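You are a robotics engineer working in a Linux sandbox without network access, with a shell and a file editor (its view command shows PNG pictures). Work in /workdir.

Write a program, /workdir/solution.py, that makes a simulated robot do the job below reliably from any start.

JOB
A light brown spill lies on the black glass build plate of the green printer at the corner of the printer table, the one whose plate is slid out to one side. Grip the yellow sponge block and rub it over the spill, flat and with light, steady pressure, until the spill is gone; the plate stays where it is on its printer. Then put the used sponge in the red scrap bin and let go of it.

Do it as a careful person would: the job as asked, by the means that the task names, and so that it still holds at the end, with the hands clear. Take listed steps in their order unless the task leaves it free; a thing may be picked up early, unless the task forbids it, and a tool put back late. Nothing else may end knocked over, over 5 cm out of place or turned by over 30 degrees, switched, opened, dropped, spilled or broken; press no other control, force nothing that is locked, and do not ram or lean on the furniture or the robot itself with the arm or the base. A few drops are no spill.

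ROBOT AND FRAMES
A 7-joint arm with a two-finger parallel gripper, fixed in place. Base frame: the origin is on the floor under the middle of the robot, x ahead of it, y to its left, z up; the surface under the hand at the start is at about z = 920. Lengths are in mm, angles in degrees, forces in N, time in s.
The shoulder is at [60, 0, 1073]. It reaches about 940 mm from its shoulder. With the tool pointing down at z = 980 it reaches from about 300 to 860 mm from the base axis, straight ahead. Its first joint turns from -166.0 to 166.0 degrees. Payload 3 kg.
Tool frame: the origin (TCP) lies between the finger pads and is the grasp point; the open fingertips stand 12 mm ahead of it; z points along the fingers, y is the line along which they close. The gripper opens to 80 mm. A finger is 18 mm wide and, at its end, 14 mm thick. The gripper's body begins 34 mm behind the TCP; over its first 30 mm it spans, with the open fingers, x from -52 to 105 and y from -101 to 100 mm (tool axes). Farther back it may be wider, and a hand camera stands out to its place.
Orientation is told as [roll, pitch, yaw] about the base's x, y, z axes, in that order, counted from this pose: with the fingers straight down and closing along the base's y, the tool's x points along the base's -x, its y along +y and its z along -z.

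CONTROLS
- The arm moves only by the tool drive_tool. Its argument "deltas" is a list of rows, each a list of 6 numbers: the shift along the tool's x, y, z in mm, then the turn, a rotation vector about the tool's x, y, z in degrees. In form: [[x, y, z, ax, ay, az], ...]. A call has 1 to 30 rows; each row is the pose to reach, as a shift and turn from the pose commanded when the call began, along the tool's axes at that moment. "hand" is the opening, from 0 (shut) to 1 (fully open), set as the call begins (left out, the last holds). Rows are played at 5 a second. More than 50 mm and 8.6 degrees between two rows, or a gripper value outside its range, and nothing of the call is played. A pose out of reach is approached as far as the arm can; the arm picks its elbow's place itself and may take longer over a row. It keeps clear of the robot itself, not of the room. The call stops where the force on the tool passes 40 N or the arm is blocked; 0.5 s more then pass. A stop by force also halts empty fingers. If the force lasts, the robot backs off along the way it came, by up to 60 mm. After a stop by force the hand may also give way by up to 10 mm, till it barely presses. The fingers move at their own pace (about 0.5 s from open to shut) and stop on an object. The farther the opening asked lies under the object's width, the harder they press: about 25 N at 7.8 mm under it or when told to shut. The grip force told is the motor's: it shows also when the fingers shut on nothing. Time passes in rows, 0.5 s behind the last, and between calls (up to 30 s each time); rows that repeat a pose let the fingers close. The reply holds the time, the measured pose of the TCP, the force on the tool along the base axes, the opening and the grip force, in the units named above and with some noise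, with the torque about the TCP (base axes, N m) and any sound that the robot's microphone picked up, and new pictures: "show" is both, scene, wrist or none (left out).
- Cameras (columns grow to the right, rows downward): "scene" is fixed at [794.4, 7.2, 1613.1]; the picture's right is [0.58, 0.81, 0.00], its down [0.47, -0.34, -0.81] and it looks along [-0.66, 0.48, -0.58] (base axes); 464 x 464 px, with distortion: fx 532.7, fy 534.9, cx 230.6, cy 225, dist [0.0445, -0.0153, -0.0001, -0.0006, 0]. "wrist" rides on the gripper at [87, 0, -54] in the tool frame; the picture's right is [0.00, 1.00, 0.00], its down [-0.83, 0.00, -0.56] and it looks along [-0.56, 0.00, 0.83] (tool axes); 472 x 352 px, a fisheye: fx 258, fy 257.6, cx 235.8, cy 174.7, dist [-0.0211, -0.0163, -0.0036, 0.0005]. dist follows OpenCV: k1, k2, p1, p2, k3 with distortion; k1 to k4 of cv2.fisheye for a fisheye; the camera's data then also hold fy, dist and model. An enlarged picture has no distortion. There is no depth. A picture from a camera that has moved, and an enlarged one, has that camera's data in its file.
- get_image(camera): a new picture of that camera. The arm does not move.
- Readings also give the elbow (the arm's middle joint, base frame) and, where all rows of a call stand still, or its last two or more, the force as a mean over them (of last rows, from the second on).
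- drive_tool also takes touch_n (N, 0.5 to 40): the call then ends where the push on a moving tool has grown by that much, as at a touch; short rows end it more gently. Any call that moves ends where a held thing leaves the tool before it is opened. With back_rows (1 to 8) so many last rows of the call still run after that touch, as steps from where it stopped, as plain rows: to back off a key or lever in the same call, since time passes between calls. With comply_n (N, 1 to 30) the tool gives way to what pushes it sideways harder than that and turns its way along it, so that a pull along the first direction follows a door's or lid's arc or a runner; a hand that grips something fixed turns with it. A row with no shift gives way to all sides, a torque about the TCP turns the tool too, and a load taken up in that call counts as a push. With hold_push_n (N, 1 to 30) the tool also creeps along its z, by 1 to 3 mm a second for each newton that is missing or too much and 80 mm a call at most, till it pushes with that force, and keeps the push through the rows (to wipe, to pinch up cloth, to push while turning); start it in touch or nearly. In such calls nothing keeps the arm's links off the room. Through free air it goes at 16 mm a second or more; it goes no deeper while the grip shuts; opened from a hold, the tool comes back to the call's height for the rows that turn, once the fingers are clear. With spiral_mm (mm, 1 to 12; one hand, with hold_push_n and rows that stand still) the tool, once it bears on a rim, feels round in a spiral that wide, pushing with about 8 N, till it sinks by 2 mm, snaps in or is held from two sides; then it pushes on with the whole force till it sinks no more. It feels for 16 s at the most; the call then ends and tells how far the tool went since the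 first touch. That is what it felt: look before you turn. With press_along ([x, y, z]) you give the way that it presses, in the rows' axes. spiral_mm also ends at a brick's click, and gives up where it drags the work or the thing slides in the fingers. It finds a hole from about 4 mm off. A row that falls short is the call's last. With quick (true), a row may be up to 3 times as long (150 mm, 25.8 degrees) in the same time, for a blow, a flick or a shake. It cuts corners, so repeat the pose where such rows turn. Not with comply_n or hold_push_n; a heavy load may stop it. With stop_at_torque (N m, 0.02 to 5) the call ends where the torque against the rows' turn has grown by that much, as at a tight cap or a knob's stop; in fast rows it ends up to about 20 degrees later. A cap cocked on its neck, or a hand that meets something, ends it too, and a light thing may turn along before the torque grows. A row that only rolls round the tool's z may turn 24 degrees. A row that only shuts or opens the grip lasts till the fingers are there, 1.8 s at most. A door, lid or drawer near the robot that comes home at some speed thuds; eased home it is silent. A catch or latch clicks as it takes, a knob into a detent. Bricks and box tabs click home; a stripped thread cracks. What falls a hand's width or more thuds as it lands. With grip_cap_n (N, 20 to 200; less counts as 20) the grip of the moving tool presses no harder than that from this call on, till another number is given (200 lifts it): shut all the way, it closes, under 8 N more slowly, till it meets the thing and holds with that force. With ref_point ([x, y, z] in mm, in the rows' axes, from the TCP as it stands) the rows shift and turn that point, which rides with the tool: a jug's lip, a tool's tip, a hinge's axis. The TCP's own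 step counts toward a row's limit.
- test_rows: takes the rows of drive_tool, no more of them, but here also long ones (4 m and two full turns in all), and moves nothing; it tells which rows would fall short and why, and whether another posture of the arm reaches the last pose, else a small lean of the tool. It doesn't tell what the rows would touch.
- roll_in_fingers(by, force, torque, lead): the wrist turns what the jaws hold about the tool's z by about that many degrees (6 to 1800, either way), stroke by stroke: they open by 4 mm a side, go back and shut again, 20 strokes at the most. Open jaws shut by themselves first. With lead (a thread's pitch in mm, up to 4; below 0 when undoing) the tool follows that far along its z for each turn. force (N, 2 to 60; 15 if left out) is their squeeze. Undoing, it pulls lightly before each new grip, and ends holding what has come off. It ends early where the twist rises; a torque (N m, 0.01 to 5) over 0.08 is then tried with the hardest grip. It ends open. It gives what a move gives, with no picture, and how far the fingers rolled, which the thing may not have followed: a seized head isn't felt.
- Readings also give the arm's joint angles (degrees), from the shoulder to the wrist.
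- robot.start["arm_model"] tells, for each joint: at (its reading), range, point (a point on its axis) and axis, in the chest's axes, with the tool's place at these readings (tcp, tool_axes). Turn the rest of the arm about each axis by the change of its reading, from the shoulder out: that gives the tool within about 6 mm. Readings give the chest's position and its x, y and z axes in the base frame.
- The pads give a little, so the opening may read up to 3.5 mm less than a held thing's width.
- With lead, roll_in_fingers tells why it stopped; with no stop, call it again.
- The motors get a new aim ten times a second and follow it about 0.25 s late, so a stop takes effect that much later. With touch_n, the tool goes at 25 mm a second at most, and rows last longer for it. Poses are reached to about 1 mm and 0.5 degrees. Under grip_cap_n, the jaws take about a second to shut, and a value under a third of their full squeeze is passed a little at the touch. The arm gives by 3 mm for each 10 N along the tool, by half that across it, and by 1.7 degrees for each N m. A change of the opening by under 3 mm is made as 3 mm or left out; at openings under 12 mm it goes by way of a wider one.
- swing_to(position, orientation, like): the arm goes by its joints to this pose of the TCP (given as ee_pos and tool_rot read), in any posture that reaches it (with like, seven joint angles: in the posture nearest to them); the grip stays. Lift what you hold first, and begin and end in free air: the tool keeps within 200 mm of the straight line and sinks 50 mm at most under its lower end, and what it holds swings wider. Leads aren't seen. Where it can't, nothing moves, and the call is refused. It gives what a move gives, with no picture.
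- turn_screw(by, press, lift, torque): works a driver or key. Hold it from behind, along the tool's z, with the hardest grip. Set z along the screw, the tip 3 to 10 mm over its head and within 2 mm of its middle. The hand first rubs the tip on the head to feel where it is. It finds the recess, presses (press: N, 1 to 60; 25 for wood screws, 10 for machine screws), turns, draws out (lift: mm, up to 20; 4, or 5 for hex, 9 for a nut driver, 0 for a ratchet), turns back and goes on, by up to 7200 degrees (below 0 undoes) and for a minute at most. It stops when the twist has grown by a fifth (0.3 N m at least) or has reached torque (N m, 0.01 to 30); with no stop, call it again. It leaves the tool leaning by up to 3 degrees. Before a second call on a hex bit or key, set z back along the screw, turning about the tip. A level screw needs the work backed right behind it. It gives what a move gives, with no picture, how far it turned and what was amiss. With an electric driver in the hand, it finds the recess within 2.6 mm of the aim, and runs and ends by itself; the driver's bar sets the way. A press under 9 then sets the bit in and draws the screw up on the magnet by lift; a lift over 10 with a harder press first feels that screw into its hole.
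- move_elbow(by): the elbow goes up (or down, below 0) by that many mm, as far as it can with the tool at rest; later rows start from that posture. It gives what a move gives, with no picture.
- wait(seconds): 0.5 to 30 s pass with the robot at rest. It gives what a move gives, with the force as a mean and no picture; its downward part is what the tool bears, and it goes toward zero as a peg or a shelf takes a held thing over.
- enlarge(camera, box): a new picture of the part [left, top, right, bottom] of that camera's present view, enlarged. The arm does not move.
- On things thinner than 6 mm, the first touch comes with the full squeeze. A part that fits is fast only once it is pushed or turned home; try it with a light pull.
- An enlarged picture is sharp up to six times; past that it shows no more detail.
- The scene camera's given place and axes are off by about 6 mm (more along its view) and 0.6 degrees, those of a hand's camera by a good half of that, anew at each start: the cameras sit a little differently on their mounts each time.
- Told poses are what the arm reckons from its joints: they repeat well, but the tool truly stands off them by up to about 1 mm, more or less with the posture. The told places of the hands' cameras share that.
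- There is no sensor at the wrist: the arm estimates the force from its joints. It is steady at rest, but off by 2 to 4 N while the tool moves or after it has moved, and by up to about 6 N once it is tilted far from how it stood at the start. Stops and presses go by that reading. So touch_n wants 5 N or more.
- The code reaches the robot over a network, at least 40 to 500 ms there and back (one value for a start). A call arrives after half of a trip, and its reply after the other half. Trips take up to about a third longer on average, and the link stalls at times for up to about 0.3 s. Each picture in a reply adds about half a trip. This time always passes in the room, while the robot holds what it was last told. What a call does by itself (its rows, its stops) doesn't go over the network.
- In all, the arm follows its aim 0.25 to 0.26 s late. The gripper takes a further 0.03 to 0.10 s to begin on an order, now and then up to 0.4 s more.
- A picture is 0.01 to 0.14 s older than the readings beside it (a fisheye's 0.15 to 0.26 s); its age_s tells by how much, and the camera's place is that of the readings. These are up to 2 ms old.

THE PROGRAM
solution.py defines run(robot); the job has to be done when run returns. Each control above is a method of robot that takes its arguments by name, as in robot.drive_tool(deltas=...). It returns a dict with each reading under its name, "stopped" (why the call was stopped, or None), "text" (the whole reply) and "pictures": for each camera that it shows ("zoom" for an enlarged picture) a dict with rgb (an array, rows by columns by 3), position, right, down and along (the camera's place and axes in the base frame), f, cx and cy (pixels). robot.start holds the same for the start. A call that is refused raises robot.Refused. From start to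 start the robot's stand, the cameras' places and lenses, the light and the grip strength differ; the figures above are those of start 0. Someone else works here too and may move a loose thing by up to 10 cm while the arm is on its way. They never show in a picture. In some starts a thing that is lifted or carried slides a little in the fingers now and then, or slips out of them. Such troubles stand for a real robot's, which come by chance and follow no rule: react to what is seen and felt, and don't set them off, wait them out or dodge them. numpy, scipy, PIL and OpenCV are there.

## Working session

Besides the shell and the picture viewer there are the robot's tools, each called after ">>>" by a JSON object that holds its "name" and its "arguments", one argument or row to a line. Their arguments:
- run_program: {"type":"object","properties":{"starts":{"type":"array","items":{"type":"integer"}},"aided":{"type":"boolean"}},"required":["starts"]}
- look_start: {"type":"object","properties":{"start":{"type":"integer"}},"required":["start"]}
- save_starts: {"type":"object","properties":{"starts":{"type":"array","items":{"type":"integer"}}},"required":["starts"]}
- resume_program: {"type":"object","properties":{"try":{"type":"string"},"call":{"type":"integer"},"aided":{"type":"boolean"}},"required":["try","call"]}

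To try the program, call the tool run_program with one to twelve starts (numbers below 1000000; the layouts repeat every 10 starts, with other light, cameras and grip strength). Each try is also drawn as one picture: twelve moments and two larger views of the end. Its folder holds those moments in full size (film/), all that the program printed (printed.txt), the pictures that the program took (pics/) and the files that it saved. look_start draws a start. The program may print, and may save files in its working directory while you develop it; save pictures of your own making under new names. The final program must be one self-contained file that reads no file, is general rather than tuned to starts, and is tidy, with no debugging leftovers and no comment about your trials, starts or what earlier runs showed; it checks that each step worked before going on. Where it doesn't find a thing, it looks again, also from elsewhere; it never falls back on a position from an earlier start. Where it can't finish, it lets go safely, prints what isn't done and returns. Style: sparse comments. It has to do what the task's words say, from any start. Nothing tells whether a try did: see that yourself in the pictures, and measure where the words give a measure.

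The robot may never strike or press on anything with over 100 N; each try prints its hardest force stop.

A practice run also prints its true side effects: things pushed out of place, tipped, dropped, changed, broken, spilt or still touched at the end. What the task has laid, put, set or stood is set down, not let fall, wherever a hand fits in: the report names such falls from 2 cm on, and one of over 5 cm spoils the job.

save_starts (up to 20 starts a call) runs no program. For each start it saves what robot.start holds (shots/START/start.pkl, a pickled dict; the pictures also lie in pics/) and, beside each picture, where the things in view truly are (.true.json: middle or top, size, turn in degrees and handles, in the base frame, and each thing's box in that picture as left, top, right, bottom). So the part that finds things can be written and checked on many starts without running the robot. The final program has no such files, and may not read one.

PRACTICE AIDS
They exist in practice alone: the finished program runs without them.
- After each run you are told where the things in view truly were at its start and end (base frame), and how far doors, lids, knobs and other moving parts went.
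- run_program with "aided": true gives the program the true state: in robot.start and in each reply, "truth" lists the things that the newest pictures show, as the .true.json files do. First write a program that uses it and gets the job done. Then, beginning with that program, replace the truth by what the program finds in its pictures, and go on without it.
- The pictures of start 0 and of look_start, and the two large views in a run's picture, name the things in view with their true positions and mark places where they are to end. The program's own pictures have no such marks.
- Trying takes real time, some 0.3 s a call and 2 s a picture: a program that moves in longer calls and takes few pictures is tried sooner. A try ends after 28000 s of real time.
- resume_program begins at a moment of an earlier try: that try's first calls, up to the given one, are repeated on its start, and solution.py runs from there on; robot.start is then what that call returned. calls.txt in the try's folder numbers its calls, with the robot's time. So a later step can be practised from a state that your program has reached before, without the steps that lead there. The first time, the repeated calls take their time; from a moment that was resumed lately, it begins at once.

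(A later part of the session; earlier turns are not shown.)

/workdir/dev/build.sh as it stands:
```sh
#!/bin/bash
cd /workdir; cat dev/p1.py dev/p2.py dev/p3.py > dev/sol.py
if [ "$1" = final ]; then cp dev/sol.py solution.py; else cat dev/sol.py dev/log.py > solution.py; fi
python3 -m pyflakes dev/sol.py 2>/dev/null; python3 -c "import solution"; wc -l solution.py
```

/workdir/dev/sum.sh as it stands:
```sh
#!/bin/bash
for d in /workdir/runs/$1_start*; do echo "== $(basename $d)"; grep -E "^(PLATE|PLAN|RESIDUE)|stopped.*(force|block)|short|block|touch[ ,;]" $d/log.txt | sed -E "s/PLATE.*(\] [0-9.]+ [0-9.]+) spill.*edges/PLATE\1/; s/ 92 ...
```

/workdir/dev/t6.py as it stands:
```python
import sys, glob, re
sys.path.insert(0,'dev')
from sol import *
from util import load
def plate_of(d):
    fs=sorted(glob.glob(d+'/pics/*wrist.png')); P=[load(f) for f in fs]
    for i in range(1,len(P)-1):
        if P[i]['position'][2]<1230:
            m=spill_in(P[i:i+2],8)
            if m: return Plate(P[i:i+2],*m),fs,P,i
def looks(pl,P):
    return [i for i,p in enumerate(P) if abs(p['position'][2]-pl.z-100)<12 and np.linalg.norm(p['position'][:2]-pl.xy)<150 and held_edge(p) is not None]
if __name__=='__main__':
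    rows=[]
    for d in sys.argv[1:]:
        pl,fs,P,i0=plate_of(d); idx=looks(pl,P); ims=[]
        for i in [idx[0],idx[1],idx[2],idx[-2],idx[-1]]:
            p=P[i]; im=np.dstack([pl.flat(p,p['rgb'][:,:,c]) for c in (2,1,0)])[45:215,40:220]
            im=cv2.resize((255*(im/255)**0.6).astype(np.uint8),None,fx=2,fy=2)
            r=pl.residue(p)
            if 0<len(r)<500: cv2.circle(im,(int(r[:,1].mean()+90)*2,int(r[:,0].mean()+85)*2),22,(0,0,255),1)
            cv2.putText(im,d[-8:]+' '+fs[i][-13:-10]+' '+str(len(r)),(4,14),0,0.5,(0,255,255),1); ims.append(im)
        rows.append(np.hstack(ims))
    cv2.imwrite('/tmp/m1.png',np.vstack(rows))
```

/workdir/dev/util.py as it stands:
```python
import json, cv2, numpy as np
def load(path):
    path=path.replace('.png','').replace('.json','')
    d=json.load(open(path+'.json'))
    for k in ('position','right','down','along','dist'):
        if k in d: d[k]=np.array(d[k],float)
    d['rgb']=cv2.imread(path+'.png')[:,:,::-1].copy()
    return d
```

```bash
cd /workdir/runs; grep -m2 glass 020_start4/log.txt; for s in 4 5 6; do echo == $s; grep -E "glass|^30 to" 020_start$s/log.txt | sed -E "s/^30 to.*/RUB/; s/.*'middle': (\[[^]]*\]).*'turn[a-z_]*': ([-0-9.]+).*/\1 \2/" | uniq -c | cut -c1-150; done
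```

```text
   pic wrist edge None [{'name': 'glass build plate', 'centre': [686.0, 402.0, 988.0], 'size': [200.0, 156.0, 4.0], 'yaw': -125.0, 'tilt': 0, 'foot_top_z': [986.0, 990.0]}]
   pic wrist edge None [{'name': 'glass build plate', 'centre': [686.0, 402.0, 988.0], 'size': [200.0, 156.0, 4.0], 'yaw': -125.0, 'tilt': 0, 'foot_top_z': [986.0, 990.0]}]
== 4
      2    pic wrist edge None [{'name': 'glass build plate', 'centre': [686.0, 402.0, 988.0], 'size': [200.0, 156.0, 4.0], 'yaw': -125.0, 'tilt': 0, 
      1    pic wrist edge 199.7 [{'name': 'glass build plate', 'centre': [686.0, 402.0, 988.0], 'size': [200.0, 156.0, 4.0], 'yaw': -125.0, 'tilt': 0,
      1    pic wrist edge 204.475 [{'name': 'glass build plate', 'centre': [686.0, 402.0, 988.0], 'size': [200.0, 156.0, 4.0], 'yaw': -125.0, 'tilt': 
      1    pic wrist edge 204.725 [{'name': 'glass build plate', 'centre': [686.0, 402.0, 988.0], 'size': [200.0, 156.0, 4.0], 'yaw': -125.0, 'tilt': 
      1    pic wrist edge 205.775 [{'name': 'glass build plate', 'centre': [686.0, 402.0, 988.0], 'size': [200.0, 156.0, 4.0], 'yaw': -125.0, 'tilt': 
      1    pic wrist edge 205.2 [{'name': 'glass build plate', 'centre': [686.0, 402.0, 988.0], 'size': [200.0, 156.0, 4.0], 'yaw': -125.0, 'tilt': 0,
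      1    pic wrist edge 205.85 [{'name': 'glass build plate', 'centre': [686.0, 402.0, 988.0], 'size': [200.0, 156.0, 4.0], 'yaw': -125.0, 'tilt': 0
      1    pic wrist edge 205.925 [{'name': 'glass build plate', 'centre': [686.0, 402.0, 988.0], 'size': [200.0, 156.0, 4.0], 'yaw': -125.0, 'tilt': 
      1    pic wrist edge 204.85 [{'name': 'glass build plate', 'centre': [686.0, 402.0, 988.0], 'size': [200.0, 156.0, 4.0], 'yaw': -125.0, 'tilt': 0
      1    pic wrist edge 205.85 [{'name': 'glass build plate', 'centre': [686.0, 402.0, 988.0], 'size': [200.0, 156.0, 4.0], 'yaw': -125.0, 'tilt': 0
      1    pic wrist edge 211.225 [{'name': 'glass build plate', 'centre': [686.0, 402.0, 988.0], 'size': [200.0, 156.0, 4.0], 'yaw': -125.0, 'tilt': 
      1    pic wrist edge 216.75 [{'name': 'glass build plate', 'centre': [686.0, 402.0, 988.0], 'size': [200.0, 156.0, 4.0], 'yaw': -125.0, 'tilt': 0
      7 RUB
      1    pic wrist edge 203.825 [{'name': 'glass build plate', 'centre': [686.0, 401.0, 988.0], 'size': [200.0, 156.0, 4.0], 'yaw': -125.0, 'tilt': 
      1    pic wrist edge 202.4 [{'name': 'glass build plate', 'centre': [686.0, 401.0, 988.0], 'size': [200.0, 156.0, 4.0], 'yaw': -125.0, 'tilt': 0,
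      2 RUB
      1    pic wrist edge 203.55 [{'name': 'glass build plate', 'centre': [686.0, 401.0, 988.0], 'size': [200.0, 156.0, 4.0], 'yaw': -125.0, 'tilt': 0
      1    pic wrist edge 202.775 [{'name': 'glass build plate', 'centre': [686.0, 401.0, 988.0], 'size': [200.0, 156.0, 4.0], 'yaw': -125.0, 'tilt': 
      1    pic scene edge  [{'name': 'glass build plate', 'centre': [686.0, 401.0, 988.0], 'size': [200.0, 156.0, 4.0], 'yaw': -125.0, 'tilt': 0, 'foo
== 5
      2    pic wrist edge None [{'name': 'glass build plate', 'centre': [636.0, 402.0, 988.0], 'size': [200.0, 156.0, 4.0], 'yaw': -125.0, 'tilt': 0, 
      1    pic wrist edge 201.0 [{'name': 'glass build plate', 'centre': [636.0, 402.0, 988.0], 'size': [200.0, 156.0, 4.0], 'yaw': -125.0, 'tilt': 0,
      1    pic wrist edge 205.3 [{'name': 'glass build plate', 'centre': [636.0, 402.0, 988.0], 'size': [200.0, 156.0, 4.0], 'yaw': -125.0, 'tilt': 0,
      1    pic wrist edge 203.2 [{'name': 'glass build plate', 'centre': [636.0, 402.0, 988.0], 'size': [200.0, 156.0, 4.0], 'yaw': -125.0, 'tilt': 0,
      1    pic wrist edge 204.4 [{'name': 'glass build plate', 'centre': [636.0, 402.0, 988.0], 'size': [200.0, 156.0, 4.0], 'yaw': -125.0, 'tilt': 0,
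      1    pic wrist edge 205.225 [{'name': 'glass build plate', 'centre': [636.0, 402.0, 988.0], 'size': [200.0, 156.0, 4.0], 'yaw': -125.0, 'tilt': 
      1    pic wrist edge 201.55 [{'name': 'glass build plate', 'centre': [636.0, 402.0, 988.0], 'size': [200.0, 156.0, 4.0], 'yaw': -125.0, 'tilt': 0
      1    pic wrist edge 204.15 [{'name': 'glass build plate', 'centre': [636.0, 402.0, 988.0], 'size': [200.0, 156.0, 4.0], 'yaw': -125.0, 'tilt': 0
      1    pic wrist edge 206.175 [{'name': 'glass build plate', 'centre': [636.0, 402.0, 988.0], 'size': [200.0, 156.0, 4.0], 'yaw': -125.0, 'tilt': 
      1    pic wrist edge 210.725 [{'name': 'glass build plate', 'centre': [636.0, 402.0, 988.0], 'size': [200.0, 156.0, 4.0], 'yaw': -125.0, 'tilt': 
      1    pic wrist edge 217.85 [{'name': 'glass build plate', 'centre': [636.0, 402.0, 988.0], 'size': [200.0, 156.0, 4.0], 'yaw': -125.0, 'tilt': 0
      7 RUB
      1    pic wrist edge 201.5 [{'name': 'glass build plate', 'centre': [637.0, 401.0, 988.0], 'size': [200.0, 156.0, 4.0], 'yaw': -125.0, 'tilt': 0,
      1    pic wrist edge 201.0 [{'name': 'glass build plate', 'centre': [637.0, 401.0, 988.0], 'size': [200.0, 156.0, 4.0], 'yaw': -125.0, 'tilt': 0,
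      2 RUB
      1    pic wrist edge 202.0 [{'name': 'glass build plate', 'centre': [637.0, 401.0, 988.0], 'size': [200.0, 156.0, 4.0], 'yaw': -125.0, 'tilt': 0,
      1    pic wrist edge 202.125 [{'name': 'glass build plate', 'centre': [637.0, 401.0, 988.0], 'size': [200.0, 156.0, 4.0], 'yaw': -125.0, 'tilt': 
      1    pic scene edge  [{'name': 'glass build plate', 'centre': [637.0, 401.0, 988.0], 'size': [200.0, 156.0, 4.0], 'yaw': -125.0, 'tilt': 0, 'foo
== 6
      1    pic wrist edge None [{'name': 'glass build plate', 'centre': [586.0, 452.0, 988.0], 'size': [200.0, 156.0, 4.0], 'yaw': -125.0, 'tilt': 0, 
      1    pic scene edge  [{'name': 'glass build plate', 'centre': [586.0, 452.0, 988.0], 'size': [200.0, 156.0, 4.0], 'yaw': -125.0, 'tilt': 0, 'foo
      1    pic wrist edge None [{'name': 'glass build plate', 'centre': [586.0, 452.0, 988.0], 'size': [200.0, 156.0, 4.0], 'yaw': -125.0, 'tilt': 0, 
      1    pic scene edge  [{'name': 'glass build plate', 'centre': [586.0, 452.0, 988.0], 'size': [200.0, 156.0, 4.0], 'yaw': -125.0, 'tilt': 0, 'foo
      2    pic wrist edge None [{'name': 'glass build plate', 'centre': [586.0, 452.0, 988.0], 'size': [200.0, 156.0, 4.0], 'yaw': -125.0, 'tilt': 0, 
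      1    pic wrist edge 225.35 [{'name': 'glass build plate', 'centre': [586.0, 452.0, 988.0], 'size': [200.0, 156.0, 4.0], 'yaw': -125.0, 'tilt': 0
      2    pic wrist edge None [{'name': 'glass build plate', 'centre': [586.0, 452.0, 988.0], 'size': [200.0, 156.0, 4.0], 'yaw': -125.0, 'tilt': 0, 
      1    pic wrist edge 214.05 [{'name': 'glass build plate', 'centre': [586.0, 452.0, 988.0], 'size': [200.0, 156.0, 4.0], 'yaw': -125.0, 'tilt': 0
      1    pic wrist edge 212.675 [{'name': 'glass build plate', 'centre': [586.0, 452.0, 988.0], 'size': [200.0, 156.0, 4.0], 'yaw': -125.0, 'tilt': 
      1    pic wrist edge 203.0 [{'name': 'glass build plate', 'centre': [586.0, 452.0, 988.0], 'size': [200.0, 156.0, 4.0], 'yaw': -125.0, 'tilt': 0,
      1    pic wrist edge 201.0 [{'name': 'glass build plate', 'centre': [586.0, 452.0, 988.0], 'size': [200.0, 156.0, 4.0], 'yaw': -125.0, 'tilt': 0,
      1    pic wrist edge 207.0 [{'name': 'glass build plate', 'centre': [586.0, 452.0, 988.0], 'size': [200.0, 156.0, 4.0], 'yaw': -125.0, 'tilt': 0,
      1    pic wrist edge 206.475 [{'name': 'glass build plate', 'centre': [586.0, 452.0, 988.0], 'size': [200.0, 156.0, 4.0], 'yaw': -125.0, 'tilt': 
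      3    pic wrist edge 207.0 [{'name': 'glass build plate', 'centre': [586.0, 452.0, 988.0], 'size': [200.0, 156.0, 4.0], 'yaw': -125.0, 'tilt': 0,
      1    pic wrist edge 206.025 [{'name': 'glass build plate', 'centre': [586.0, 452.0, 988.0], 'size': [200.0, 156.0, 4.0], 'yaw': -125.0, 'tilt': 
      1    pic wrist edge 207.725 [{'name': 'glass build plate', 'centre': [586.0, 452.0, 988.0], 'size': [200.0, 156.0, 4.0], 'yaw': -125.0, 'tilt': 
      1    pic wrist edge 212.0 [{'name': 'glass build plate', 'centre': [586.0, 452.0, 988.0], 'size': [200.0, 156.0, 4.0], 'yaw': -125.0, 'tilt': 0,
      1    pic wrist edge 218.0 [{'name': 'glass build plate', 'centre': [586.0, 452.0, 988.0], 'size': [200.0, 156.0, 4.0], 'yaw': -125.0, 'tilt': 0,
      7 RUB
      1    pic wrist edge 205.0 [{'name': 'glass build plate', 'centre': [585.0, 451.0, 988.0], 'size': [200.0, 156.0, 4.0], 'yaw': -126.0, 'tilt': 0,
      1    pic wrist edge 203.0 [{'name': 'glass build plate', 'centre': [585.0, 451.0, 988.0], 'size': [200.0, 156.0, 4.0], 'yaw': -126.0, 'tilt': 0,
      1    pic scene edge  [{'name': 'glass build plate', 'centre': [585.0, 451.0, 988.0], 'size': [200.0, 156.0, 4.0], 'yaw': -126.0, 'tilt': 0, 'foo
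```

```bash
cd /workdir; grep RESIDUE runs/020_start*/log.txt; python3 dev/t6.py runs/020_start4 runs/020_start5 runs/020_start6 runs/018_start7; dev/build.sh final; grep -n "#" solution.py | cut -c1-150
```

```text
runs/020_start4/log.txt:RESIDUE 15 [-44. -10.]
runs/020_start4/log.txt:RESIDUE 16 [-45. -10.]
runs/020_start4/log.txt:RESIDUE 0 
runs/020_start4/log.txt:RESIDUE 0 
runs/020_start5/log.txt:RESIDUE 20 [-42. -11.]
runs/020_start5/log.txt:RESIDUE 26 [-42. -10.]
runs/020_start5/log.txt:RESIDUE 0 
runs/020_start5/log.txt:RESIDUE 0 
runs/020_start6/log.txt:RESIDUE 0 
runs/020_start6/log.txt:RESIDUE 0 
862 solution.py
16:ARM_SPAN = 712.0  # from the shoulder to the wrist centre
19:PAD_TIPS = np.array([[9, -44, 8], [9, 44, 8]])  # of the wide open fingers, in the tool frame
20:PALM = 34.0  # from the TCP back to the gripper's body
21:OPEN, SHUT = 70.0, 40.0  # finger openings around and on the sponge; a harder grip would bend it
22:GRIP_HEIGHT = 22.0  # of the TCP over the sponge's underside
23:LEAN = 30.0  # gains reach on the table and keeps the wrist out of the printer's frame
24:SQUASH = 4.6  # of the sponge while rubbing: 3 to 4 N
25:EDGE_GAIN = 3.2  # picture rows that the held sponge's edge moves for each mm of squash
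27:# hue from, hue to, least saturation, least value
53:# Geometry
86:# Cameras
168:# Finding things
304:        # Only the slid-out end of the plate stands out against the table.
311:        # Where the sponge's middle may go: inside the sides, and no deeper into the printer than the spill calls for.
421:# The arm's shape and reach
460:# Ways to take the sponge
519:# Moving
524:        self.edge = None  # of the held sponge in the wrist picture, as it was gripped
585:# The job
616:    # Looking
683:    # Handling the sponge
722:        # A slanting view is surer across than along.
769:    # Wiping
807:    # Throwing away
```

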